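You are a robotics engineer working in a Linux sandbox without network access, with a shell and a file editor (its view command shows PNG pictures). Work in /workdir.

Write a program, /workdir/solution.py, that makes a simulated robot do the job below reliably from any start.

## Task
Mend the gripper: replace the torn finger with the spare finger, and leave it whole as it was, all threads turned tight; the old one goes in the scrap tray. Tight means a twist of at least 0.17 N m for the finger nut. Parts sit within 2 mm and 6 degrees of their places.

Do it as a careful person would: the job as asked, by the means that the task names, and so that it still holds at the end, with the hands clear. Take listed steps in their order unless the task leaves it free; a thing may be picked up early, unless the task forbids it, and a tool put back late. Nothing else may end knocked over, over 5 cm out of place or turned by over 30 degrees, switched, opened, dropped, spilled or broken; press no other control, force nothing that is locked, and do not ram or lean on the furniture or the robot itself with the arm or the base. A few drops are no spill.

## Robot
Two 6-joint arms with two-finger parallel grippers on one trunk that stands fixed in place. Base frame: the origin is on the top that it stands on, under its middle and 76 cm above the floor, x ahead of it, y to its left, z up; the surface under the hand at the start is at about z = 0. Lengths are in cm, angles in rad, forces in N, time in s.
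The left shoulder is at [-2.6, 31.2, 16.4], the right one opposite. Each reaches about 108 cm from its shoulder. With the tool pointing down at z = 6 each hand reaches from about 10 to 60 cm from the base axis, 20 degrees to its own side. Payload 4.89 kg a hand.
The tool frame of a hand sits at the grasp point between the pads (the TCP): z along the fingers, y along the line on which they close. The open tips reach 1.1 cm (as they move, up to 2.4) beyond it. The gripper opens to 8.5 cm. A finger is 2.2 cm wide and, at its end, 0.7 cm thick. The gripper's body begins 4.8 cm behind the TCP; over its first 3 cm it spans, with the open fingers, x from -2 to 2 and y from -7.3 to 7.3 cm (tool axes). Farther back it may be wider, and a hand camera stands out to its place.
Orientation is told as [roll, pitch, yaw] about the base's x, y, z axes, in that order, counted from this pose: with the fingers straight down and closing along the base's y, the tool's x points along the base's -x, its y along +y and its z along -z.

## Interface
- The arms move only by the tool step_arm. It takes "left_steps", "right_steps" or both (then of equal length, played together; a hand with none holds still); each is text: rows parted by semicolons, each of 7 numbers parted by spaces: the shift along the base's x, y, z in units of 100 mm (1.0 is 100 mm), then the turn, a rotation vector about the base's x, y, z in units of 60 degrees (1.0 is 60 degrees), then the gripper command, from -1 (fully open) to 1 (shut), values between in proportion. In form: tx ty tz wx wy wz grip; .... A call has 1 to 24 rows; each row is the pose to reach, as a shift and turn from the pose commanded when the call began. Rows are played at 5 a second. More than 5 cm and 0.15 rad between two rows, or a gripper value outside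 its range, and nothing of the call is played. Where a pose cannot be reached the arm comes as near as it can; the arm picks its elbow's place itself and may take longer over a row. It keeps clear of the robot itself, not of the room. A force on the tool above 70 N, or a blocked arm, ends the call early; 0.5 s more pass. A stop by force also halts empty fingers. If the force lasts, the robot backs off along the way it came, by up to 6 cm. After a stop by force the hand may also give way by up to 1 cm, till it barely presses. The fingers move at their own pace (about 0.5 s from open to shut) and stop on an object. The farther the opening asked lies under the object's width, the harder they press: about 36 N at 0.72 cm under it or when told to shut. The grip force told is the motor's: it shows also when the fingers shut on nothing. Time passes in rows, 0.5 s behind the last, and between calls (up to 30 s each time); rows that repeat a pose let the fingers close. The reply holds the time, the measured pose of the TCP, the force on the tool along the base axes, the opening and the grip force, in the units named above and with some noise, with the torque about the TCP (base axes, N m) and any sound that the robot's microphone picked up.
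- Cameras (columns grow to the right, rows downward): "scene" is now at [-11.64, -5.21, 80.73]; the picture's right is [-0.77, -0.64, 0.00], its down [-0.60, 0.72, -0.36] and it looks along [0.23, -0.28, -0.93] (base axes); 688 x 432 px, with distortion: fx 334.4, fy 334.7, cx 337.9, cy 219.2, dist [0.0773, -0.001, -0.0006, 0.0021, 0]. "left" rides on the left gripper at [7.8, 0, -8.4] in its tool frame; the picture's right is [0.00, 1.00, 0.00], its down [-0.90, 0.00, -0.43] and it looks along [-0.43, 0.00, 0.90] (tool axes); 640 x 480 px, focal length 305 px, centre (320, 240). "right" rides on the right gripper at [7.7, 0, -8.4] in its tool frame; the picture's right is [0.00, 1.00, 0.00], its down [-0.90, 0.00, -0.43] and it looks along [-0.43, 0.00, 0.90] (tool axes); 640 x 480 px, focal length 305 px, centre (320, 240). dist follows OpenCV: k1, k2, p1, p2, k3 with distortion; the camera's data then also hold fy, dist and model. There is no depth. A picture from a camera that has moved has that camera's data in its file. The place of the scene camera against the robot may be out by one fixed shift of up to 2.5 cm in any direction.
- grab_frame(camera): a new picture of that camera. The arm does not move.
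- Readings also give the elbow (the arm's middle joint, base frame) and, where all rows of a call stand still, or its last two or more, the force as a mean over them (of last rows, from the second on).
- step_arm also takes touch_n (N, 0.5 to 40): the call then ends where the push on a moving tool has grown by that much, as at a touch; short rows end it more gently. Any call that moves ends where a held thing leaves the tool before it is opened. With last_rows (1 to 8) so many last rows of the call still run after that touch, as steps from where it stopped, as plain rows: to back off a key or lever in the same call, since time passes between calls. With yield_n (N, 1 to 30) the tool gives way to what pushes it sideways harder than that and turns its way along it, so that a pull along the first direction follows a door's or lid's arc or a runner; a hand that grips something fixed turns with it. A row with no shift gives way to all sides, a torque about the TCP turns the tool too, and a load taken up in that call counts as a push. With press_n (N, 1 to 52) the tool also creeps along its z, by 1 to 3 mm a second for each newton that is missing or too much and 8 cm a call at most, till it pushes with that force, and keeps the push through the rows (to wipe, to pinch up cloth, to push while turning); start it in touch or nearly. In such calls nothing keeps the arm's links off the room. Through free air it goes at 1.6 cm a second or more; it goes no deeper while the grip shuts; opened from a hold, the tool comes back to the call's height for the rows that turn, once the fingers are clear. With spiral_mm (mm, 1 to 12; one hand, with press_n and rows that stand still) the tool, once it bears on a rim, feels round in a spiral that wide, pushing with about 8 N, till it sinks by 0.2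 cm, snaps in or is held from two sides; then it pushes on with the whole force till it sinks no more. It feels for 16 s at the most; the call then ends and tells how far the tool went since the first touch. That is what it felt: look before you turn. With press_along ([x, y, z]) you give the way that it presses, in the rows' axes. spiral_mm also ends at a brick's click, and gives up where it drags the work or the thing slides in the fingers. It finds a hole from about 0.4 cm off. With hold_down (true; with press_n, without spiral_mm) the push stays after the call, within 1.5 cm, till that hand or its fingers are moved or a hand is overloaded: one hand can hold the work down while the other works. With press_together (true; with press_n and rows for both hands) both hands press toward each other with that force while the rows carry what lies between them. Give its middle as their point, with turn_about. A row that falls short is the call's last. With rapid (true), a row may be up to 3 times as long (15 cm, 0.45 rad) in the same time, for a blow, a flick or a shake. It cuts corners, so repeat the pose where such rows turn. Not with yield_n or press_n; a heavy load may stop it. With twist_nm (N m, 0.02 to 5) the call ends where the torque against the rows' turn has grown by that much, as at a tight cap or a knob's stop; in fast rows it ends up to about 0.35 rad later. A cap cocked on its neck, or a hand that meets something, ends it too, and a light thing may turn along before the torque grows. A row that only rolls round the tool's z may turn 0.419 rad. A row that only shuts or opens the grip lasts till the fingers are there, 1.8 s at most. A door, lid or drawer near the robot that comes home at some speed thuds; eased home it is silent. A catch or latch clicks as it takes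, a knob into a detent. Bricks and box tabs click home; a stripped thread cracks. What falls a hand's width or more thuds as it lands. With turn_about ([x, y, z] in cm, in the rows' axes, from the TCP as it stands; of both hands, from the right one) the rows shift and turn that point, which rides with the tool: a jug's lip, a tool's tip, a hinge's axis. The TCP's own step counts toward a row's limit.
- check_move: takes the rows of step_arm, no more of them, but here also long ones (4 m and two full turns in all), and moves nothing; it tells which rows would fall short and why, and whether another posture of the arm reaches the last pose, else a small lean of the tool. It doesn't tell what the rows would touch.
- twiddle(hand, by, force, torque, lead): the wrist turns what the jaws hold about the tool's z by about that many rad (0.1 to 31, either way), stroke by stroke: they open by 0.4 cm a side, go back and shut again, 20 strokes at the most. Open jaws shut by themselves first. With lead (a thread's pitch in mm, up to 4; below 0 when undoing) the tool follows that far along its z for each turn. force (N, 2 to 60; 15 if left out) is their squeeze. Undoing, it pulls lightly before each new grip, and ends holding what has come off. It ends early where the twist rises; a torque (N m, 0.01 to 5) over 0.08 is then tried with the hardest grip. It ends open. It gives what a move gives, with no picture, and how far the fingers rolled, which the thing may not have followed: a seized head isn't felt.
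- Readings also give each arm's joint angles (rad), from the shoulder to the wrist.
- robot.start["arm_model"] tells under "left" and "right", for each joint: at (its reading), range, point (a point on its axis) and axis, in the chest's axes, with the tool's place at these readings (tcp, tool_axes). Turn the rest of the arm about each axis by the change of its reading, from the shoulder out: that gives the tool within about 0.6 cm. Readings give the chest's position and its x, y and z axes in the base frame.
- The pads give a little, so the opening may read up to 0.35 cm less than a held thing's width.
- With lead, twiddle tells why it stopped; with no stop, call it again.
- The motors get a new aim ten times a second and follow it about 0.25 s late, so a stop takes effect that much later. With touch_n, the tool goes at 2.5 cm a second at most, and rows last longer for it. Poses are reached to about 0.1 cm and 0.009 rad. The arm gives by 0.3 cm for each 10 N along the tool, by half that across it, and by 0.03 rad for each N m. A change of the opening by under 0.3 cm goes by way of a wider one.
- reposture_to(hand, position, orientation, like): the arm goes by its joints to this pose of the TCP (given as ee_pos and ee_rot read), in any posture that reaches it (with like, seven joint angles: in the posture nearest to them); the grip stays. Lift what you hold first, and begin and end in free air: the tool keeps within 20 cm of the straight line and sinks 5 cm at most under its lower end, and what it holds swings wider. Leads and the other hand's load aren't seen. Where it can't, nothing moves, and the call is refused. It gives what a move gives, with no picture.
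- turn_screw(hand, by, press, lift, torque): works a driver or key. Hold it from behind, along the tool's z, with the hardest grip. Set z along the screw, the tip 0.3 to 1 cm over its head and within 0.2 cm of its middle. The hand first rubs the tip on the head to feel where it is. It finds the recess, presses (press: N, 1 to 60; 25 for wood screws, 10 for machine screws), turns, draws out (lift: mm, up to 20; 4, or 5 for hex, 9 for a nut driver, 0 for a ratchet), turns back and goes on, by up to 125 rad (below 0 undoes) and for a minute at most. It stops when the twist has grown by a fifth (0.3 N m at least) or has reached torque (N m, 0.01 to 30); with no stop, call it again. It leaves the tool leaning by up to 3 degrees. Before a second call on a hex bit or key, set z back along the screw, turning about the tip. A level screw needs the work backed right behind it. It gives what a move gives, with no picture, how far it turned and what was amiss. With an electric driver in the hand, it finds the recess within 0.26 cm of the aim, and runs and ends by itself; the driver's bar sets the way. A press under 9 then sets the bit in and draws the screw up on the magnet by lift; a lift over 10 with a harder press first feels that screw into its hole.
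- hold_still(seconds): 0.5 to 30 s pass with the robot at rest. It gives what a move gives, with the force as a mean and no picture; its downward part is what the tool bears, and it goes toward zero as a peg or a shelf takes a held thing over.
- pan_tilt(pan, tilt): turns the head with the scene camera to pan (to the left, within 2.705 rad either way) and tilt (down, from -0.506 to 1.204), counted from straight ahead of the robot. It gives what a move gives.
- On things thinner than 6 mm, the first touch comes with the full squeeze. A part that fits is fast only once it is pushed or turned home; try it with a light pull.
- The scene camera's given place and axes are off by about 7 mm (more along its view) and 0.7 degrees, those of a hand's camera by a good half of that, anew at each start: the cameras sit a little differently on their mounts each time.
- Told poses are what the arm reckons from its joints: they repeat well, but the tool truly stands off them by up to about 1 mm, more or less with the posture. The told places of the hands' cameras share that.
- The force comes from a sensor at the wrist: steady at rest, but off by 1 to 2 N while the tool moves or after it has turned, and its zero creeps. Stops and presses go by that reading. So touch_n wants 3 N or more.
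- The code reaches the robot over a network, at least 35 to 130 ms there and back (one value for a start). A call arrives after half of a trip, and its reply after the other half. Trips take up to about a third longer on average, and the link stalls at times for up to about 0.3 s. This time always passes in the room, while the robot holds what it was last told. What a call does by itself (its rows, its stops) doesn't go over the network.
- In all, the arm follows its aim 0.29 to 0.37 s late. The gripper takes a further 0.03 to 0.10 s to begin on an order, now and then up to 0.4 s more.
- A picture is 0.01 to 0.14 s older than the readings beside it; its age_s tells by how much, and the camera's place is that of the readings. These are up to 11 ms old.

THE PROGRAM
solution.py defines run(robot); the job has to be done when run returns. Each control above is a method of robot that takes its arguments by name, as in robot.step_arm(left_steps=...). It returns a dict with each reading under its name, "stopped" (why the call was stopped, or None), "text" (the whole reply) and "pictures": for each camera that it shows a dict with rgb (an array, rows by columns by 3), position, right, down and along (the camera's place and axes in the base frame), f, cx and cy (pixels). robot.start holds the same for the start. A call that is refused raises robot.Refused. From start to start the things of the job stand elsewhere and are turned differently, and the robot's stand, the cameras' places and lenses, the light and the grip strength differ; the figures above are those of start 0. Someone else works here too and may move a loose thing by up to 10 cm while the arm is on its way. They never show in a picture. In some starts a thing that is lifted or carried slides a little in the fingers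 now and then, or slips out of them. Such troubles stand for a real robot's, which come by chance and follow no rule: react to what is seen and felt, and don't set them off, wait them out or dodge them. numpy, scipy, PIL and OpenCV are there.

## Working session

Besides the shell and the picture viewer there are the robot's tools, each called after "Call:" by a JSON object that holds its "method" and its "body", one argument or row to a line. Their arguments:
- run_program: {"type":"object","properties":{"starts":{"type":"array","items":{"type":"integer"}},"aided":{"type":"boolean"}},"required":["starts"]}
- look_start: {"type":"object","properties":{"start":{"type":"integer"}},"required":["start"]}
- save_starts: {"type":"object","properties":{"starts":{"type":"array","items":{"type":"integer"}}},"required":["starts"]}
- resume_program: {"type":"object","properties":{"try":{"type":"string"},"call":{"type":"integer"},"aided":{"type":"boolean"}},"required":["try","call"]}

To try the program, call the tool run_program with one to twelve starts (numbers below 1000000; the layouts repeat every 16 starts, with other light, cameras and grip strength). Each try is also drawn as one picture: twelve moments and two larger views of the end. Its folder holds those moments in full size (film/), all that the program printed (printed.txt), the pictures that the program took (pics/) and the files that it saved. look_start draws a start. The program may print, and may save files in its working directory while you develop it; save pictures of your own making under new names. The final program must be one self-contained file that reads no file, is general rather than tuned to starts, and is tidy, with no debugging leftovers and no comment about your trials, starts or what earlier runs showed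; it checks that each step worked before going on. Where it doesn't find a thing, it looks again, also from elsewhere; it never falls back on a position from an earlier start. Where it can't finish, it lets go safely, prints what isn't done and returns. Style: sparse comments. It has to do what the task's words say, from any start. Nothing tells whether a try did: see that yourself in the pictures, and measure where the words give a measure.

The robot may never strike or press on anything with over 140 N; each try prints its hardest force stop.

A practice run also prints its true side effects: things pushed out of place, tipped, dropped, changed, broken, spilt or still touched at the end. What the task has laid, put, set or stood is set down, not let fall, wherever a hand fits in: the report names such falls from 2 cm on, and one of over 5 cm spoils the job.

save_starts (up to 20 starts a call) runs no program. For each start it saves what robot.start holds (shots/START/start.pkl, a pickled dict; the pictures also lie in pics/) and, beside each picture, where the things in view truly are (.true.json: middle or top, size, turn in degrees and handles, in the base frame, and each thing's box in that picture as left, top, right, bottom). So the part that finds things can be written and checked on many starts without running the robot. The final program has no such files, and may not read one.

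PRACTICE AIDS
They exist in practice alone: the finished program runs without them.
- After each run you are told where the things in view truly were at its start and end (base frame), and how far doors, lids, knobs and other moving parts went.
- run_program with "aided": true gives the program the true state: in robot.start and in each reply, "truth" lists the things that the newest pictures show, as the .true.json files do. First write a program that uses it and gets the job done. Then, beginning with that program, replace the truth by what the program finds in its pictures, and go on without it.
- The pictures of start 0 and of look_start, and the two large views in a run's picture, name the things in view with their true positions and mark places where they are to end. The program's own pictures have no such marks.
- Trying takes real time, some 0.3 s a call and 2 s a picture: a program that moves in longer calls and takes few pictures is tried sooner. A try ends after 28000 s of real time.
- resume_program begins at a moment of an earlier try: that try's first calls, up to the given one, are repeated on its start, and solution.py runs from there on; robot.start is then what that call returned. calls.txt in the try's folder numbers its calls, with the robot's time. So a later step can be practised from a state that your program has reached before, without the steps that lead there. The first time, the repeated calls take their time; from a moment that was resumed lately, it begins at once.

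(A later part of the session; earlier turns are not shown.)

```bash
cd /workdir; ls; ls dev runs | head -120; wc -l dev/p1_vision.py dev/p2_arm.py dev/p3_job.py dev/tail.py dev/extra_drop.py; cat dev/build.sh
```

```text
dev
pics
runs
shots
solution.py
start0
dev:
base.py
build.sh
extra_curve.py
extra_drop.py
extra_other.py
geo0.py
geo1.py
lib.py
logs.py
mont.py
off.py
p1_vision.bak15
p1_vision.bak22
p1_vision.py
p2_arm.bak15
p2_arm.bak16
p2_arm.bak22
p2_arm.py
p3_job.bak15
p3_job.bak16
p3_job.bak22
p3_job.py
st.pkl
t1.py
t2.py
t3.py
t_cover.py
t_hand.py
t_hand2.py
t_hand3.py
t_joint.py
t_lean.py
t_torn.py
t_torn2.py
tail.py
vis.py

runs:
002_start1
003_start1
004_start1
005_start1
006_start1
007_start1
009_start1
010_start1
011_start1
012_start1
013_start1
014_start1
015_start0
015_start12
015_start2
015_start4
015_start5
015_start7
016_start12
016_start3
016_start4
016_start5
016_start6
016_start7
017_start3
018_start3
019_start3
020_start104
020_start105
020_start106
020_start107
020_start109
020_start110
020_start111
020_start112
020_start113
020_start114
021_start104
021_start105
021_start109
022_start200
022_start201
022_start202
022_start203
022_start204
022_start205
022_start206
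022_start207
023_start200
023_start201
023_start202
023_start205
023_start206
023_start207
024_start201
024_start205
024_start208
024_start209
024_start210
024_start211
024_start212
024_start213
  658 dev/p1_vision.py
  174 dev/p2_arm.py
  752 dev/p3_job.py
  106 dev/tail.py
   29 dev/extra_drop.py
 1719 total
#!/bin/bash
# [EXTRA=file] build.sh final | debug [state.pkl]
S=$([ -n "$2" ] && realpath "$2"); X=$([ -n "$EXTRA" ] && realpath "$EXTRA"); cd /workdir/dev
cat p1_vision.py p2_arm.py p3_job.py > lib.py
cp lib.py ../solution.py
if [ "$1" != final ]; then
  if [ -n "$2" ]; then sed "s|^#RESUME_HERE|RESUME = '$(base64 -w0 "$S")'|" tail.py; else cat tail.py; fi | sed "/^#EXTRA_HERE/r ${X:-/dev/null}" >> ../solution.py
fi
python3 -c "import ast;ast.parse(open('/workdir/solution.py').read())" && wc -l ../solution.py
```

```bash
cd /workdir; cat dev/p2_arm.py
```

```text
# ---------------------------------------------------------------- arm

OPEN = 8.5
WRIST_LENGTH, WRIST_LINK, WRIST_OFFSET = 24.2, 10.0, 13.3


def wrap(angle):
    return (angle + np.pi) % (2 * np.pi) - np.pi


def heading(v):
    return np.arctan2(v[1], v[0])


def downward(yaw):
    return turn(yaw * EZ) @ TOOL_DOWN


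def raised(T, z):
    return shifted(T, max(z - T[2, 3], 0) * EZ)


def apart(A, B):
    """Distance and angle between two poses."""
    return np.linalg.norm((A - B)[:3, 3]), np.linalg.norm(rotvec(A[:3, :3].T @ B[:3, :3]))


class Hand:
    """One arm. Rows count from the commanded pose, `aim`, which is tracked as a running mean of the readings."""

    def __init__(self, robot, side):
        self.robot, self.side = robot, side
        model = robot.start["arm_model"][side]
        self.base = np.array(model["point"][0]) * (1, 1, 0)
        self.sense = np.sign(model["axis"][0][2])
        self.opening, self.holding = OPEN, False
        self.note(robot.start)

    def note(self, reply, aim=None):
        side = self.side
        R = Rotation.from_euler("xyz", reply[f"{side}_ee_rot"]).as_matrix() @ TOOL_DOWN
        self.tool = pose(reply[f"{side}_ee_pos"], R)
        self.gap, self.joints = reply[f"{side}_finger_gap"], reply[f"{side}_joint angles"]
        self.force = np.array(reply.get(f"{side}_mean force", reply[f"{side}_wrist_force"]))
        self.twist = -R[:, 2] @ reply[f"{side}_moment"]
        if aim is None or reply["stopped"] or apart(aim, self.tool)[0] > 0.5:
            self.aim, self.samples = self.tool, 1
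        elif apart(aim, self.aim)[0] > 1.5:
            self.samples = min(self.samples + 1, 8)
            self.aim = pose(aim[:3, 3] + (self.tool - aim)[:3, 3] / self.samples,
                            turn(rotvec(R @ aim[:3, :3].T) / self.samples) @ aim[:3, :3])
        else:
            self.aim = aim
        if self.holding and self.gap < 0.5:
            self.holding = False
            raise Slipped("the part slipped out of the fingers")
        return reply["stopped"] or ""

    def send(self, control, aim=None, **arguments):
        """Call a control of the robot; returns why it was stopped, if it was."""
        try:
            return self.note(control(**arguments), aim)
        except self.robot.Refused as refusal:
            raise Blocked(f"the robot refused a move ({refusal})") from refusal

    def easy_yaw(self, point):
        """The yaw at which the wrist is in the middle of its range with the tool at a point."""
        return self.sense * self.joints[0] + wrap(heading(point - self.base) - heading(self.tool[:3, 3] - self.base))

    def angles(self, T):
        """Tilt of the tool from straight down, and its yaw as the wrist has to wind to reach it."""
        tilt, easy = swing(-EZ, T[:3, 2]), self.easy_yaw(T[:3, 3])
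        return np.r_[rotvec(tilt)[:2], easy + wrap(heading(tilt.T @ -T[:3, 0]) - easy)]

    def winding(self, T):
        return abs(self.angles(T)[2] - self.easy_yaw(T[:3, 3]))

    def wrist_height(self, T):
        """Height of the forearm's end with the tool at a pose."""
        centre = apply(T, -WRIST_LENGTH * EZ)
        return centre[2] + WRIST_LINK * unit(np.cross(turn(self.plane(centre) * EZ) @ EY, T[:3, 2]))[2]

    def plane(self, point):
        """Heading of the plane in which the arm lies when its wrist is over a point."""
        out = (point - self.base)[:2]
        return heading(out) - np.arcsin(min(WRIST_OFFSET / np.linalg.norm(out), 1))

    def path(self, waypoints, step=3.0, start=None):
        poses, a = [], self.aim if start is None else start
        for b in waypoints:
            u, v, d = self.angles(a), self.angles(b), b[:3, 3] - a[:3, 3]
            count = int(max(np.linalg.norm(d) / step, np.linalg.norm(v - u) / 0.13)) + 1
            for s in np.arange(1, count + 1) / count:
                w = u + s * (v - u)
                poses.append(pose(a[:3, 3] + s * d, turn(w * (1, 1, 0)) @ downward(w[2])))
            a = b
        return poses

    def rows(self, poses, unwrap=False):
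        grip, rows, last = np.clip(1 - 2 * self.opening / OPEN, -1, 1), [], np.zeros(3)
        for T in poses:
            w = rotvec(T[:3, :3] @ self.aim[:3, :3].T)
            last = min(w, w - 2 * np.pi * unwrap * unit(w), key=lambda v: np.linalg.norm(v - last))
            rows.append(np.r_[(T - self.aim)[:3, 3] / 10, last / (np.pi / 3), grip])
        return {f"{self.side}_steps": "; ".join(" ".join(f"{x:.5f}" for x in row) for row in rows)}

    def can_follow(self, waypoints):
        poses = self.path(waypoints)
        try:
            reply = self.robot.check_move(**self.rows(poses[::-max(3, len(poses) // 22 + 1)][::-1], True))
        except self.robot.Refused:
            return False
        return "every row is in reach" in reply["text"]

    def can_be_at(self, T):
        """Whether the arm reaches a pose in its present posture, directly or round by the front."""
        front = pose((25, T[1, 3], 25), T[:3, :3])
        return self.winding(T) < 3.1 and (self.can_follow([T]) or self.can_follow([front, raised(T, 15), T]))

    def play(self, poses, **options):
        """Follow the poses. Returns whether a stop asked for in the options ended the move."""
        for i in range(0, len(poses), 22):
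            part = poses[i:i + 22]
            stopped = self.send(self.robot.step_arm, part[-1], **self.rows(part + part[-1:]), **options)
            if stopped and options:
                return True
            distance, angle = apart(part[-1], self.tool)
            if stopped or distance > 1 or angle > 0.06:
                self.aim = self.tool
                raise Blocked(f"the {self.side} arm stopped short ({stopped or 'out of reach'})")
        return False

    def go(self, *waypoints, step=3.0, **options):
        return self.play(self.path(waypoints, step), **options)

    def lift(self, height, step=1.5):
        self.go(shifted(self.aim, height * EZ), step=step)

    def roll(self, angle, step, **options):
        angles = np.linspace(0, angle, int(abs(angle) / step) + 2)[1:]
        return self.play([self.aim @ pose(R=turn(a * EZ)) for a in angles], **options)

    def twist_against(self, angle):
        """Roll by a small angle and return the torque that opposes it."""
        T = self.aim @ pose(R=turn(angle * EZ))
        self.send(self.robot.step_arm, T, **self.rows([T]))
        return self.twist

    def rest(self):
        self.play([self.aim] * 4)

    def set_opening(self, opening):
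        self.opening, self.holding = opening, False
        self.rest()

    def twiddle(self, **how):
        self.holding = False
        stopped = self.send(self.robot.twiddle, hand=self.side, **how)
        self.opening = self.gap
        return stopped

    def picture(self):
        return self.robot.grab_frame(camera=self.side)["pictures"][self.side]

    def park(self):
        """Fold the arm and swing it round to the back."""
        height, reach, back = 50, 20, 2.4
        self.go(raised(self.aim, height))
        inward = turn(self.plane(self.aim[:3, 3]) * EZ) @ (reach, WRIST_OFFSET, self.aim[2, 3])
        folded = pose(self.base + inward, self.aim[:3, :3])
        self.go(folded, step=4.0)
        self.play([turned(folded, turn(a * EZ), self.base) for a in np.arange(0.13, back - self.joints[0], 0.13)])
```

```bash
cd /workdir; sed -n 1,400p dev/p3_job.py
```

```text
# ---------------------------------------------------------------- job

GRIP_DEPTH = 0.7    # how far beyond the TCP a part is best held
PLAY = 0.8          # room left on each side of a part when the jaws open
WORK_AREA = 20      # radius round the gripper under repair
TIGHT = 0.17        # N m that a nut has to bear
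ARM_FOOT = Pegs((11, 0, 20))
HEAD_WIDTH, FINGER_WIDTH = 2 * Nut.HEAD, 2 * Finger.HALF


def square_grip(shape, T):
    """Tool pose for the grip in which an upright part is fitted: from above, the camera over the part's +x."""
    return T @ pose(np.array(shape.grips[0][0]) + GRIP_DEPTH * EZ, np.diag([1.0, -1.0, -1.0]))


@lru_cache(None)
def regrasps(shape, way, next_way):
    """Grips, best first, in which a part lying one way up can be taken and left another way up.

    Each is the tool's pose in the part's frame, with the width held.
    """
    T, goal = (shape.resting(up, 0, np.zeros(2)) for up in (way, next_way))
    options = []
    for (point, axis, width), side in product(shape.grips, (1, -1)):
        y = side * T[:3, :3] @ axis
        slants = np.abs([y[2], goal[2, :3] @ axis])
        if slants.max() > 0.72:
            continue
        shut = jaws(round(width, 1))
        for pitch, depth, aside in product(np.arange(-6, 7) * 0.16, (GRIP_DEPTH, 1.4, 2.0), (0, 0.6)):
            z = turn(pitch * y) @ unit(y * y[2] - EZ)
            x = np.cross(y, z)
            grip = inv(T) @ pose(apply(T, point) - depth * z + aside * np.sign(x[2]) * x, np.c_[x, y, z])
            tilts = np.array([np.pi - lean(P @ grip) for P in (T, goal)])
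            if (tilts.max() < 1.0 and shut.distance(apply(inv(grip), shape.solid.skin)).min() > -0.1
                    and min(apply(P @ grip, solid.skin)[:, 2].min() for P in (T, goal) for solid in (shut, WRIST)) > 0.2):
                cost = tilts @ tilts + slants @ slants + 0.2 * (depth + aside) + 0.3 * (point != shape.grips[0][0])
                options.append((-cost, grip, width))
    return [option[1:] for option in best_first(options)]


def nearest_ways(shape, T):
    """The ways up in which a part can rest, starting with the one nearest to a pose."""
    return sorted(shape.up_ways, key=lambda way: -T[2, :3] @ way)


def way_up(shape, T):
    way = nearest_ways(shape, T)[0]
    return way if T[2, :3] @ way > 0.997 else tuple(T[2, :3].round(2))


def viewpoint(point, yaw, height):
    """Tool pose at a height above a point from which the camera sees it in front of the jaws."""
    R = downward(yaw)
    return pose(point + height * EZ - (5.0 - 0.3 * max(height - 10, 0)) * R[:, 0], R)


def search_offset(misses):
    """Where to aim after some misses of the stud: at its middle, then on two rings round it."""
    radius = (0, 0.06, 0.06, 0.06, 0.06, 0.06, 0, 0.1, 0.1, 0.1, 0.1, 0.1)[misses % 12]
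    return radius * turn(2.4 * misses * EZ) @ EX


def gap_between(a, A, b, B):
    if np.linalg.norm((A - B)[:2, 3]) > 35:
        return np.inf
    return min(b.distance(apply(inv(B) @ A, a.skin)).min(), a.distance(apply(inv(A) @ B, b.skin)).min())


class Job:
    def __init__(self, robot):
        self.hand, self.other = Hand(robot, "left"), Hand(robot, "right")
        self.mounts, self.offset = [], np.eye(4)
        self.bench, self.body, self.centre, self.seat, self.sound = None, [], None, None, None
        self.places = {}
        self.load, self.in_hand, self.bias, self.merit, self.slid = None, None, None, 0.0, False
        self.failed_grips, self.fallen, self.misses, self.todo = [], None, 0, []

    # ------------------------------------------------------------ seeing

    def things(self, but=None):
        return self.body + [(shape.solid, T) for shape, T in self.places.items() if shape is not but]

    def look(self, at=None):
        """A picture, with the jaws, the load and all that is on the gripper except `at` known to stand in the way."""
        view = View(self.hand.picture())
        if self.bench is None:
            self.mounts.append(inv(self.hand.tool) @ view.told)
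        mounts = np.array(self.mounts)
        mount = pose(mounts[:, :3, 3].mean(0), Rotation.from_matrix(mounts[:, :3, :3]).mean().as_matrix())
        view.tool, view.offset = view.told @ inv(mount), self.offset
        screens = [(jaws(round(self.hand.gap, 1)), view.tool)] + self.body
        in_way = [(shape, T) for shape, T in self.places.items() if T[2, 3] > SEAT - 1]
        in_way += [(self.load, view.tool @ self.in_hand)] if self.load else []
        if self.bench:
            view.screens = screens + [(shape.solid, T) for shape, T in in_way]
            self.bench.note(view)
        view.screens = screens + [(shape.solid, T) for shape, T in in_way if shape is not at]
        return view

    def views_from(self, poses, at=None):
        for T in poses:
            try:
                self.travel(T)
            except Blocked:
                continue
            yield self.look(at)

    def views_of(self, point, height, at=None, count=4):
        now = self.hand.angles(self.hand.aim)[2]
        yaws = sorted(self.hand.easy_yaw(point) + np.array([-2.3, -0.8, 0.8, 2.3]), key=lambda yaw: abs(yaw - now))
        return islice(self.views_from([viewpoint(point, yaw, height) for yaw in yaws], at), count)

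    def spot(self, view, shape, near=None):
        """Poses at which a view seems to show a loose thing, best first, each with its likeness."""
        if shape is TRAY:
            return spot_tray(view)
        found = [(score, T) for score, T in spot_part(view, shape, near) if not self.is_twin(view, shape, T)]
        for k, (score, T) in enumerate(found):
            if near is None and score > HINT and self.in_tray(shape, T):
                found[k] = refit([view], shape, shifted(T, (TRAY.FLOOR - apply(T, shape.solid.skin)[:, 2].min()) * EZ))
        return best_first(found)

    def is_twin(self, view, shape, T):
        """Whether what looks like one of the two loose fingers is the other one."""
        if shape is NUT:
            return False
        rubber, twin = rubber_left(view, T), self.places.get(SPARE if shape is TORN else TORN)
        return (rubber is not None and (rubber < 0.8) != shape.worn
                or twin is not None and np.linalg.norm(apply(T, shape.middle) - apply(twin, shape.middle)) < 1.5)

    def inspect(self, shape, point):
        """Likeness and pose of a thing near a point. Unless one view is clear, three are weighed together."""
        def near(found):
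            return [(score, T) for score, T in found if np.linalg.norm((apply(T, shape.middle) - point)[:2]) < 8][:4]

        views, found = [], []
        for view in self.views_of(point, 15, shape, 3):
            views.append(view)
            found = best_first(found + near(self.spot(view, shape)))
            if found and found[0][0] >= CERTAIN:
                return found[0]
        if shape is not TRAY:
            leaning = [refit(views, shape, T, LEANING) for view in views for _, T in near(self.spot(view, shape, point))]
            found = [refit(views, shape, T) for _, T in found] + [(score - 0.04, T) for score, T in leaning]
        return best_first(found + [(0.0, None)])[0]

    def spot_on_stud(self, shape):
        """Pose of a part that sits on the stud or is caught on it; else None."""
        self.places.pop(shape, None)
        view = self.look_at_stud(shape)
        if shape is NUT:
            score, T = refit([view], NUT, shifted(self.seat, (Finger.FOOT + ENGAGE / 2) * EZ), (0.05, 0.05, 0.5, *LEVEL))
            T = shifted(self.seat, np.clip(T[2, 3] - SEAT, Finger.FOOT, Finger.FOOT + 2 * ENGAGE) * EZ)
        else:
            score, T = refit([view], shape, self.seat, FREE)
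            distance, angle = apart(T, self.seat)
            if score > SURE and distance < 0.45 and angle < 0.07:
                T = self.seat
            else:
                caught = [self.seat @ turned(pose(z * EZ, turn(yaw * EZ)), turn(-pitch * EY), Finger.HEEL * EX)
                          for z, yaw, pitch in product((0, 0.4, 0.8), np.arange(-3, 4) * 0.15, (0, 0.11, 0.22, 0.33))]
                score, T = best_first(refit([view], shape, T, FREE) for T in caught)[0]
        if score < SURE:
            return None
        self.places[shape] = T
        return T

    def on_stud(self, T):
        return T[2, 3] > SEAT - 1 and np.linalg.norm((T - self.seat)[:2, 3]) < 4

    def in_tray(self, shape, T):
        if TRAY not in self.places:
            return False
        X = apply(inv(self.places[TRAY]) @ T, shape.solid.skin)
        return (np.abs(X[:, :2]) < (6, 5)).all() and X[:, 2].min() < TRAY.FLOOR + 1

    def find(self, shape):
        """Look for a loose thing where it last was, then all round, and confirm it from near."""
        last = self.places.pop(shape, None)
        if last is not None and self.on_stud(last) and (T := self.spot_on_stud(shape)) is not None:
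            return T
        spots = [(self.centre, 27, 4)] + [(self.centre + d, 22, 2) for d in (-13 * EY, 10 * EX, -8 * EX, 18 * EY)]
        if last is not None:
            point = apply(last, shape.middle) * (1, 1, 0)
            spots = [(point, 15, 1), (point, 24, 3)] + spots
        tried = []
        for view in chain.from_iterable(self.views_of(point, height, shape, count) for point, height, count in spots):
            for score, T in self.spot(view, shape)[:3]:
                point = apply(T, shape.middle) * (1, 1, 0)
                if score < CERTAIN or np.linalg.norm(point - view.camera[:3, 3]) > 28:
                    # Outside the work area something tall may stand, so the hand goes there only on good grounds.
                    enough = FAINT if np.linalg.norm(point - self.centre) < WORK_AREA else SURE
                    if score < enough or any(np.linalg.norm(point - p) < 3 for p in tried):
                        continue
                    tried.append(point)
                    score, T = self.inspect(shape, point)
                if score > (HINT + SURE) / 2:
                    self.places[shape] = T
                    return T
        raise Failure(f"the {shape.name} was not found")

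    # ------------------------------------------------------------ moving

    def clearance(self, tool, gap, but=None):
        """Least distance from the hand to the known things, with a little credit at the bench."""
        parts = (jaws(round(gap, 1)), WRIST)
        least = min(apply(tool, solid.skin)[:, 2].min() for solid in parts) + 0.3
        return min([least] + [gap_between(a, tool, b, B) for a in parts for b, B in self.things(but)])

    def clear(self, tool, margin):
        if self.load:
            T = tool @ self.in_hand
            if any(gap_between(self.load.solid, T, b, B) < 1.8 * margin for b, B in self.things() + [MAST]):
                return False
        return all(self.clearance(tool, gap) > margin for gap in {round(self.hand.gap), round(max(self.hand.opening, self.hand.gap))})

    def route(self, target):
        """Waypoints to a pose: up, across at the lowest height that is clear, and down."""
        hand = self.hand
        hang = 2.5
        if self.load:
            hang = max(hang, *(-(apply(self.in_hand, self.load.solid.skin) @ T[2, :3]).min() for T in (hand.aim, target)))
        low = [0.5] if apart(target, hand.aim)[0] < 3 else []
        heights = sorted({max(hang + h, min(hand.aim[2, 3], target[2, 3])) for h in low + [4.5, 8.5, 14, 20]})
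        for detour, height in product((0, 14), heights):
            a, b = raised(hand.aim, height), raised(target, height)
            poses = hand.path([b], start=a)
            middle = poses[len(poses) // 2]
            across = [shifted(middle, detour * unit(middle[:3, 3] * (1, 1, 0) + 8 * EX)), b] if detour else [b]
            down = [target] if b[2, 3] > target[2, 3] else []
            if all(self.clear(T, 1.0) for T in hand.path(across, 2.0, a)[::-2]):
                if not all(self.clear(T, 0.25) for T in hand.path(down, 2.0, b)):
                    break
                waypoints = ([a] if a[2, 3] > hand.aim[2, 3] else []) + across + down
                if hand.can_follow(waypoints):
                    return waypoints
                if not hand.can_be_at(target):
                    break
        raise Blocked("there is no clear way for the arm")

    def travel(self, target):
        self.hand.go(*self.route(target))

    # ------------------------------------------------------------ survey

    def survey(self):
        """Find the gripper, calibrate the hand's camera on its two nuts, and find the tray and the spare."""
        hand = self.hand
        self.bench, self.body, self.places, self.offset = None, [], {}, np.eye(4)
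        stands = [pose((x, y, 30), downward(0)) for x, y in ((22, -12), (22, 10), (34, -12), (34, 10), (16, -22))]
        first, nuts = next(((v, nuts) for v in self.views_from(stands) if (nuts := spot_nut_pair(v))), (None, None))
        if not nuts:
            raise Failure("the gripper to be mended was not found")
        top = SEAT + Finger.FOOT + NUT.TOP
        nuts = [pose(first.on_plane(first.project(apply(T, NUT.TOP * EZ)), top) - NUT.TOP * EZ) for T in nuts]
        middle = (nuts[0][:3, 3] + nuts[1][:3, 3]) / 2 + NUT.TOP * EZ
        easy, views, share = hand.easy_yaw(middle), [first], 0.0
        for view in self.views_from([viewpoint(middle, easy + yaw, height)
                                     for yaw, height in ((-0.6, 8), (-2.2, 14), (-1.0, 18), (1.4, 8))]):
            view.offset = first.offset
            views.append(view)
            nuts, share = fit(views, [(NUT, T, (1, 1, 0.01, *LEVEL)) for T in nuts], (14, 8, 4, 2, 1.5), True)
        if len(views) < 3 or share < 0.6:
            raise Failure("the gripper could not be measured")
        self.offset = first.offset
        a, b = (T[:3, 3] - Finger.FOOT * EZ for T in nuts)
        seats = [pose(p, turn(heading(p - q) * EZ)) for p, q in ((a, b), (b, a))]
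        rubber = [np.median([r for v in views if (r := rubber_left(v, T)) is not None] or [1]) for T in seats]
        if abs(rubber[0] - rubber[1]) < 0.15:
            raise Failure("neither finger looks torn")
        self.seat, self.sound = seats if rubber[0] < rubber[1] else seats[::-1]
        self.centre = (a + b) / 2 * (1, 1, 0)
        self.body = [(gripper_body(np.linalg.norm(a - b) / 2), pose(self.centre, self.sound[:3, :3])),
                     (SPARE.solid, self.sound), (NUT.solid, shifted(self.sound, Finger.FOOT * EZ))]
        self.places = {TORN: self.seat, NUT: shifted(self.seat, Finger.FOOT * EZ)}
        self.bench = Bench(self.centre)
        for view in views:
            view.screens += self.things()
            self.bench.note(view)
        for shape in (TRAY, SPARE):
            T = next((T for v in views for score, T in self.spot(v, shape) if score > CERTAIN), None)
            self.places[shape] = self.find(shape) if T is None else T
        # The stud is measured by its nut from the very posture in which parts will be set on it.
        score, T = refit([self.look_at_stud(NUT)], NUT, self.places[NUT], (0.3, 0.3, 0.001, *LEVEL))
        if score < SURE:
            raise Failure("the nut could not be measured")
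        self.seat = shifted(self.seat, (T - self.places[NUT])[:3, 3])
        self.places.update({TORN: self.seat, NUT: shifted(self.seat, Finger.FOOT * EZ)})

    def look_at_stud(self, at):
        self.travel(shifted(square_grip(SPARE, self.seat), 4.2 * EZ))
        return self.look(at)

    # ------------------------------------------------------------ picking

    def grip(self, shape, tool, width):
        """Lower the open jaws round a part and shut them; the part is then the load."""
        hand, on_bench = self.hand, not self.on_stud(self.places[shape])
        hand.opening, self.fallen = width + 2 * PLAY, None
        self.failed_grips += [tool] * on_bench
        self.travel(shifted(tool, 4.2 * EZ))
        if on_bench:
            score, T = refit([self.look(shape)], shape, self.places[shape])
            if score < HINT:
                raise Blocked(f"the {shape.name} is no longer in its place")
            tool, self.places[shape] = T @ inv(self.places[shape]) @ tool, T
        if hand.go(shifted(tool, 3.5 * EZ), tool, step=0.5, touch_n=5):
            raise Blocked(f"the jaws met something at the {shape.name}")
        hand.set_opening(0)
        if abs(hand.gap - width) > 0.25:
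            hand.set_opening(max(hand.gap, width) + 2 * PLAY)
            raise Missed(f"the jaws missed the {shape.name}")
        view = self.look(shape)
        self.load, self.in_hand, hand.holding = shape, inv(view.tool) @ self.places.pop(shape), True
        self.failed_grips, self.slid = [], False
        if shape is not NUT:
            R = self.in_hand[:3, :3]
            axis = R[:, np.abs(R[1]).argmax()]
            self.in_hand = turned(self.in_hand, swing(axis, np.sign(axis[1]) * EY), np.zeros(3))
        point = min((apply(self.in_hand, p) for p, _, w in shape.grips if w == width), key=np.linalg.norm)
        self.in_hand = shifted(self.in_hand, -point[1] * EY)
        # The part has not left its known place yet, which tells how far this kind of fit is off.
        self.merit, seen = spot_in_hand(view, shape, self.in_hand, False)
        self.bias = inv(seen) @ self.in_hand

    def check_load(self):
        """See where the load is in the jaws. Returns whether it has moved since it was last seen."""
        expected = self.in_hand @ inv(self.bias)
        merit, seen = spot_in_hand(self.look(self.load), self.load, expected, True)
        if seen is not expected and merit > 0.65 * self.merit:
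            self.in_hand = seen @ self.bias
        moved = seen is not expected or merit < 0.45 * self.merit
        self.slid |= moved
        return moved

    def is_untried(self, tool):
        return all(distance > 1 or angle > 0.3 for distance, angle in (apart(tool, T) for T in self.failed_grips))

    def has_room(self, shape, tool, width):
        """Whether the jaws can come down on a part, or leave it, with the tool at a pose."""
        ways = ((0, width), (0, width + 2 * PLAY), (2, width + 2 * PLAY), (5, width + 2 * PLAY))
        return (self.hand.winding(tool) < 3.0 and self.hand.wrist_height(tool) > 16.5 and self.is_untried(tool)
                and all(self.clearance(shifted(tool, up * EZ), gap, shape) > 0.45 for up, gap in ways)
                and self.over_bare_bench(tool) and self.hand.can_be_at(tool))

    def over_bare_bench(self, tool):
        X = apply(tool, WRIST.skin)
        return self.bench.bare_under(X[X[:, 2] < 4]).all()

    def square_way(self, shape, T):
        """The pose of an upright part, a nut's turned as needed, at which the square grip is possible; else None."""
        turns = [pose(T[:3, 3], self.seat[:3, :3] @ turn(-a * EZ)) for a in np.arange(8) * np.pi / 4] if shape is NUT else [T]
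        return next((T for T in turns if self.has_room(shape, square_grip(shape, T), shape.grips[0][2])), None)

    def some_grip(self, shape, T, next_ways):
        """A possible grip on a part at T from which it can be left one of some ways up: tool pose, width, that way."""
        for way in next_ways:
            refused = []
            for grip, width in regrasps(shape, way_up(shape, T), way):
                if all(distance > 0.5 or angle > 0.1 for distance, angle in (apart(grip, other) for other in refused)):
                    if self.has_room(shape, T @ grip, width):
                        return T @ grip, width, way
                    refused.append(grip)
        return None

    def pick_up(self, shape, next_ways):
        """Grip a part so that it can be left one of some ways up, and return that way. Else make room round it."""
        T = self.places[shape]
        if found := self.some_grip(shape, T, next_ways):
            self.grip(shape, *found[:2])
            return found[2]
        for other in (NUT, SPARE):
            P = self.places.get(other)
            if other is not shape and P is not None and not self.on_stud(P) and gap_between(other.solid, P, shape.solid, T) < 4:
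                if found := self.some_grip(other, self.find(other), other.up_ways):
                    self.grip(other, *found[:2])
                    self.put_down(found[2])
                    break
        else:
            self.nudge(shape)
        raise Blocked(f"the {shape.name} lies where it cannot be gripped")

    def nudge(self, shape):
        """Push a part a little way along the bench, toward more room, with the shut jaws."""
        hand, T, pushes = self.hand, self.places[shape], []
        middle, skin = apply(T, shape.middle) * (1, 1, 0), apply(T, shape.solid.skin)
        for d in (turn(a * EZ) @ EX for a in np.arange(16) * np.pi / 8):
            now, *later = (min(gap_between(shape.solid, shifted(T, s * d), b, B) for b, B in self.things(shape) + [MAST])
                           for s in (0, 1, 2.5, 6))
            if min(later[:2]) > min(now, 0.3) - 0.15:
                pushes.append((np.mean(later) * (0.2 + self.bench.bare_under(middle + np.outer((3, 4, 5, 6), d)).mean()), d))
        outward = np.cross(EZ, unit(middle - self.centre))
        hand.opening = 0
        for (_, d), tilt, height, yaw in product(best_first(pushes), (0, 0.45), (0.4, 1.2), np.arange(12) * np.pi / 6):
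            R = turn(tilt * outward) @ downward(yaw)
            start = pose(middle - (((middle - skin) @ d).max() + 1.6) * d + height * EZ - tool_tip(0) * R[:, 2], R)
            way = [shifted(start, s) for s in (4.2 * EZ, 0 * d, 2 * d, 3.6 * d, 3.6 * d + 4.2 * EZ)]
```

```bash
cd /workdir; sed -n 400,760p dev/p3_job.py
```

```text
            way = [shifted(start, s) for s in (4.2 * EZ, 0 * d, 2 * d, 3.6 * d, 3.6 * d + 4.2 * EZ)]
            if (all(self.clearance(tool, 0) > 0.2 for tool in way[:2]) and all(self.clearance(tool, 0, shape) > 0.4 for tool in way)
                    and self.is_untried(start) and hand.can_be_at(start) and hand.can_be_at(way[3])):
                self.failed_grips.append(start)
                self.travel(way[0])
                hand.go(*way[1:4], step=0.5, touch_n=5)
                return
        raise Failure(f"the {shape.name} lies out of reach")

    def fetch(self, shape, T):
        """Take a part found at T in the square grip, first moving it clear or standing it up where that is needed."""
        for _ in range(5):
            if way_up(shape, T) == UPRIGHT and (P := self.square_way(shape, T)) is not None:
                self.places[shape] = P
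                return self.grip(shape, square_grip(shape, P), shape.grips[0][2])
            self.put_down(self.pick_up(shape, [UPRIGHT, shape.brink, *nearest_ways(shape, T)]))
            T = self.find(shape)
        raise Blocked(f"the {shape.name} does not stay upright")

    # ------------------------------------------------------------ placing

    def let_go(self):
        hand = self.hand
        self.places[self.load], self.load = hand.tool @ self.in_hand, None
        hand.set_opening(hand.gap + 2 * PLAY)

    def lower(self, T):
        """Bring the load down to the pose T until it touches."""
        hand, shape = self.hand, self.load
        self.travel(shifted(T, 3.5 * EZ) @ inv(self.in_hand))
        if self.in_tray(shape, T):
            if refit([self.look()], TRAY, self.places[TRAY], (0.3, 0.3, 0.1, 0.005, 0.005, 0.05))[0] < HINT:
                raise Blocked("the scrap tray is no longer in its place")
        elif self.check_load():
            if not self.can_leave(T):
                raise Blocked(f"the {shape.name} has turned in the jaws")
            self.travel(shifted(T, 2.5 * EZ) @ inv(self.in_hand))
        tool = T @ inv(self.in_hand)
        if not (hand.go(shifted(tool, 1.2 * EZ), step=0.4, touch_n=3)
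                or hand.go(shifted(tool, -0.9 * EZ), step=0.14, touch_n=3)):
            raise Blocked(f"the {shape.name} found no footing")

    def set_down(self, T):
        try:
            self.lower(T)
        except Blocked:
            self.failed_grips.append(T @ inv(self.in_hand))
            raise
        self.let_go()
        self.hand.lift(4)

    def free_spots(self, shape, count=6):
        """Roomy spots on the bench, best first."""
        room, cells = self.bench.room(), self.bench.cells
        for solid, T in self.things() + [MAST, (ARM_FOOT, pose(self.other.base))]:
            room = np.minimum(room, solid.distance(apply(inv(T), cells + 0.3 * EZ)))
        worth = np.minimum(room, 5.5) - 0.05 * np.linalg.norm(cells - self.seat[:3, 3] * (1, 1, 0), axis=1)
        worth[room < (2.5 if shape is NUT else 3.5)] = -np.inf
        for _ in range(count):
            if worth.max() == -np.inf:
                return
            best = cells[worth.argmax()]
            worth[np.linalg.norm(cells - best, axis=1) < 4] = -np.inf
            yield best[:2]

    def can_leave(self, T):
        tool = shifted(T, 0.6 * EZ) @ inv(self.in_hand)
        return self.hand.winding(tool) < 2.85 and self.has_room(self.load, tool, self.hand.gap)

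    def can_take_again(self, shape, T, way):
        if way == UPRIGHT:
            return self.square_way(shape, T) is not None
        next_way = UPRIGHT if regrasps(shape, way, UPRIGHT) else shape.brink
        return way == shape.brink or self.some_grip(shape, T, [next_way]) is not None

    def placement(self, xy, way, floor=0.0):
        """A pose at a spot in which the load can be left and, on the bench, be taken again; else None."""
        hand, shape, options = self.hand, self.load, []
        for yaw in np.arange(16) * np.pi / 8:
            T = shifted(shape.resting(way, yaw, xy), floor * EZ)
            tool = T @ inv(self.in_hand)
            under_arm = self.bench.bare_under(apply(tool, np.outer(np.arange(6, 36, 2), -EZ)))
            options.append((2 * under_arm.mean() - 0.3 * abs(hand.angles(tool) - hand.angles(hand.aim))[2], T))
        return next((T for _, T in best_first(options)
                     if self.can_leave(T) and (floor or self.can_take_again(shape, T, way))), None)

    def load_ways(self):
        """The ways up in which the load can rest, starting with the one for which the tool tilts least."""
        return nearest_ways(self.load, pose(R=TOOL_DOWN) @ self.in_hand)

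    def put_down(self, way=UPRIGHT):
        """Leave the load at a roomy spot, if possible a given way up."""
        shape, spots = self.load, list(self.free_spots(self.load))
        for way, xy in product(dict.fromkeys([way, *self.load_ways()]), spots):
            if (T := self.placement(xy, way)) is not None:
                with suppress(Blocked):
                    self.set_down(T)
                if not self.load:
                    return
                self.hand.lift(2)
        self.failed_grips = []
        raise Blocked(f"there is no place to leave the {shape.name}")

    def holds(self, shape):
        """Whether a part is in the jaws; any other is put down."""
        if self.load and self.load is not shape:
            self.put_down()
        return self.load is shape

    def sits_square(self):
        distance, angle = apart(inv(self.in_hand), square_grip(self.load, np.eye(4)))
        # A nut has to be on the axis of the wrist to be turned.
        return distance < 1.2 and angle < 0.2 and not (self.slid and self.load is NUT)

    def line_up(self, T):
        """Hold the load at T. The joints move in small steps, so try slight leans until one lands it well."""
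        hand = self.hand
        across = np.cross(unit((T[:3, 3] - hand.base) * (1, 1, 0)), EZ)
        for tilt in (0, 0.002, -0.002, 0.001, -0.001, 0.003, -0.003, 0):
            tool = turned(T, turn(tilt * np.cross(across, EZ)), T[:3, 3]) @ inv(self.in_hand)
            hand.go(shifted(tool, 0.6 * EZ), tool)
            if abs((hand.tool @ self.in_hand - T)[:3, 3] @ across) < 0.025:
                break

    def hover(self, T):
        """Bring the load in the square grip over T and see that it still sits well in the jaws."""
        shape = self.load
        if self.sits_square():
            self.travel(shifted(T, 1.2 * EZ) @ inv(self.in_hand))
            self.check_load()
        if not self.sits_square():
            self.put_down()
            raise Blocked(f"the {shape.name} does not sit square in the jaws")
        self.line_up(T)

    # ------------------------------------------------------------ steps

    def unscrew(self):
        """Undo the nut on the stud and lift it off."""
        hand = self.hand
        self.grip(NUT, square_grip(NUT, self.places[NUT]), HEAD_WIDTH)
        self.places[NUT], self.load = hand.tool @ self.in_hand, None
        if not any("come off" in hand.twiddle(by=-31, force=force, torque=0.5, lead=-1.0) for force in (20, 20, 40, 60, 60)):
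            raise Blocked("the nut does not come off")
        del self.places[NUT]
        self.load, hand.opening, hand.holding = NUT, 0, True
        hand.lift(3, step=0.7)
        self.check_load()

    def remove_nut(self):
        if not self.load:
            if not self.on_stud(self.find(NUT)):
                return
            self.unscrew()
        self.put_down()

    def scrapped(self):
        """Whether the torn finger is seen to lie in the tray."""
        score, T = self.inspect(TORN, self.find(TRAY)[:3, 3])
        if score > HINT:
            self.places[TORN] = T
        return score > HINT and self.in_tray(TORN, T)

    def scrap_torn_finger(self):
        hand, ways = self.hand, []
        if self.holds(TORN):
            self.find(TRAY)
        elif TORN in self.places and self.on_stud(self.places[TORN]):
            self.places[TORN] = self.seat
            try:
                self.grip(TORN, square_grip(TORN, self.seat), FINGER_WIDTH)
            except Missed:
                del self.places[TORN]
                raise
            hand.lift(3, step=0.5)
        elif self.scrapped() and not (self.fallen is TORN and self.some_grip(TORN, self.places[TORN], TORN.up_ways)):
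            return
        else:
            ways = [self.pick_up(TORN, nearest_ways(TORN, self.find(TORN)))]
        for way in dict.fromkeys(ways + self.load_ways()):
            if (T := self.placement(self.places[TRAY][:2, 3], way, TRAY.FLOOR)) is not None:
                self.set_down(T)
                break
        else:
            self.put_down()
        if not self.scrapped():
            raise Blocked("the torn finger is not in the scrap tray")

    def push_onto_stud(self):
        """Lower the held spare over stud and pin. Returns whether it went down to the seat."""
        hand = self.hand

        def height():
            return (hand.tool @ self.in_hand - self.seat)[2, 3]

        self.hover(self.seat @ pose(search_offset(self.misses) + (-0.02, 0, Finger.FOOT + STUD + 0.4)))
        touched = hand.go(shifted(hand.aim, -0.9 * EZ), step=0.11, touch_n=3)
        if self.check_load() or touched:
            return False
        for _ in range(4):
            if not hand.go(shifted(hand.aim, -(height() + 0.15) * EZ), step=0.11, touch_n=3) or height() < 0.1:
                break
            hand.rest()
            hand.go(shifted(hand.aim, np.clip(0.02 * hand.force * (1, 1, 0), -0.08, 0.08) + 0.15 * EZ))
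        self.check_load()
        return height() < 0.4

    def fit_spare(self):
        if not self.holds(SPARE):
            T = self.find(SPARE)
            if T is self.seat:
                return
            self.fetch(SPARE, T)
        if not self.push_onto_stud():
            self.misses += 1
            if self.misses % (2 if self.slid else 6) == 0:
                self.hand.lift(2.5)
                self.put_down()
            raise Blocked("the spare finger does not go onto the stud")
        self.let_go()
        T = self.spot_on_stud(SPARE)
        if T is not self.seat:
            self.places.setdefault(SPARE, shifted(self.seat, STUD * EZ))
            raise Blocked("the spare finger is not on its seat")

    def thread_holds(self):
        return self.hand.go(shifted(self.hand.aim, 0.6 * EZ), step=0.11, touch_n=5)

    def start_thread(self):
        """Get the nut a turn onto the stud, with the jaws shut on it."""
        hand = self.hand
        if not self.holds(NUT):
            T = self.find(NUT)
            self.fetch(NUT, T)
            if self.on_stud(T) and self.thread_holds():
                return
        self.hover(shifted(self.seat, search_offset(self.misses) + (Finger.FOOT + ENGAGE + 0.6) * EZ))
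        hand.go(shifted(hand.aim, -1.1 * EZ), step=0.11, touch_n=3)
        hand.roll(5.0, 0.28, press_n=3)
        if not self.thread_holds():
            self.misses += 1
            raise Blocked("the nut does not take the thread")

    def tighten(self):
        """Turn the nut between the open jaws on in small steps. Returns whether it comes to bear a steady twist."""
        hand, twists, steady = self.hand, [0, 0], 0
        zero = np.mean([hand.twist_against(0) for _ in range(4)])
        hand.set_opening(0)
        while abs(hand.gap - HEAD_WIDTH) < 0.25 and steady < 1.2 * TIGHT and len(twists) < 30:
            twists.append(hand.twist_against(0.03) - zero)
            steady = max(steady, np.median(twists[-3:]))
        hand.set_opening(HEAD_WIDTH + 1.0)
        return steady > TIGHT

    def screw_home(self):
        """Run the nut between the jaws down its thread and tighten it. Returns whether it is tight."""
        hand = self.hand
        for run_down in range(6):
            if hand.twiddle(by=31, force=15, torque=1.5 * TIGHT, lead=1.0) or run_down > 1:
                hand.go(pose(hand.aim[:3, 3], downward(hand.easy_yaw(hand.aim[:3, 3]))))
                if self.tighten():
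                    return True
        return False

    def screw_nut_on(self):
        self.start_thread()
        self.places[NUT], self.load = shifted(self.seat, Finger.FOOT * EZ), None
        tight = self.screw_home()
        self.hand.lift(4)
        T = self.find(NUT)
        if not (tight and self.on_stud(T)):
            raise Blocked("the nut does not get tight")
        if T[2, 3] > SEAT + Finger.FOOT + 0.6 * ENGAGE:
            self.unscrew()
            raise Blocked("the nut jams before it is home")

    def tighten_other_nut(self):
        hand, tool = self.hand, square_grip(NUT, shifted(self.sound, Finger.FOOT * EZ))
        hand.opening = HEAD_WIDTH + 2 * PLAY
        self.travel(shifted(tool, 4.2 * EZ))
        if hand.go(tool, step=0.5, touch_n=5):
            raise Blocked("the jaws met something at the other nut")
        if not (self.tighten() or self.screw_home()):
            raise Blocked("the other nut does not get tight")
        hand.lift(4)

    def recover(self):
        """After a mishap, note what was lost and lift the hand clear."""
        hand = self.hand
        if self.load and not hand.holding:
            T = hand.tool @ self.in_hand
            self.places[self.load] = self.seat if self.on_stud(T) else self.load.resting(UPRIGHT, 0, T[:2, 3])
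            hand.opening, self.fallen, self.load = 3.5, self.load, None
        if hand.aim[2, 3] > 17:
            return
        if not self.load:
            hand.lift(4.2)
        elif hand.go(shifted(hand.aim, 2.5 * EZ), step=0.5, touch_n=12):
            self.let_go()
            hand.lift(4.2)

    def insist(self, step):
        """Repeat a step until it works: often after small mishaps, twice more when a search has failed."""
        self.misses, patience = 0, 24
        while True:
            try:
                if patience < 24:
                    self.recover()
                return step()
            except Failure as failure:
                patience -= 1 if isinstance(failure, (Blocked, Slipped)) else 8
                if patience <= 0:
                    raise

    def work(self):
        steps = {"find the parts": self.survey,
                 "take the nut off": self.remove_nut,
                 "put the torn finger in the scrap tray": self.scrap_torn_finger,
                 "fit the spare finger": self.fit_spare,
                 "screw its nut on tight": self.screw_nut_on,
                 "tighten the other finger's nut": self.tighten_other_nut,
                 "see that the torn finger is still in the tray": self.scrap_torn_finger}
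        self.todo = list(steps)
        # Every move is checked against the other arm, so parking it only makes more room.
        with suppress(Blocked):
            self.other.park()
        for step in steps.values():
            self.insist(step)
            self.todo.pop(0)
        self.hand.go(raised(self.hand.aim, 23))

    def give_up(self):
        """Set down whatever is held and lift the hand clear."""
        hand = self.hand
        with suppress(Failure):
            self.recover()
            if self.load:
                self.put_down(self.load_ways()[0])
        with suppress(Failure):
            if self.load and hand.holding:
                hand.go(shifted(hand.aim, -hand.aim[2, 3] * EZ), step=0.4, touch_n=4)
                self.let_go()
        with suppress(Failure):
            hand.go(raised(hand.aim, 20))


def run(robot):
    job = Job(robot)
    try:
        job.work()
    except Failure as failure:
        job.give_up()
        print(f"Stopped: {failure}. Not done: {', '.join(job.todo)}.")
```

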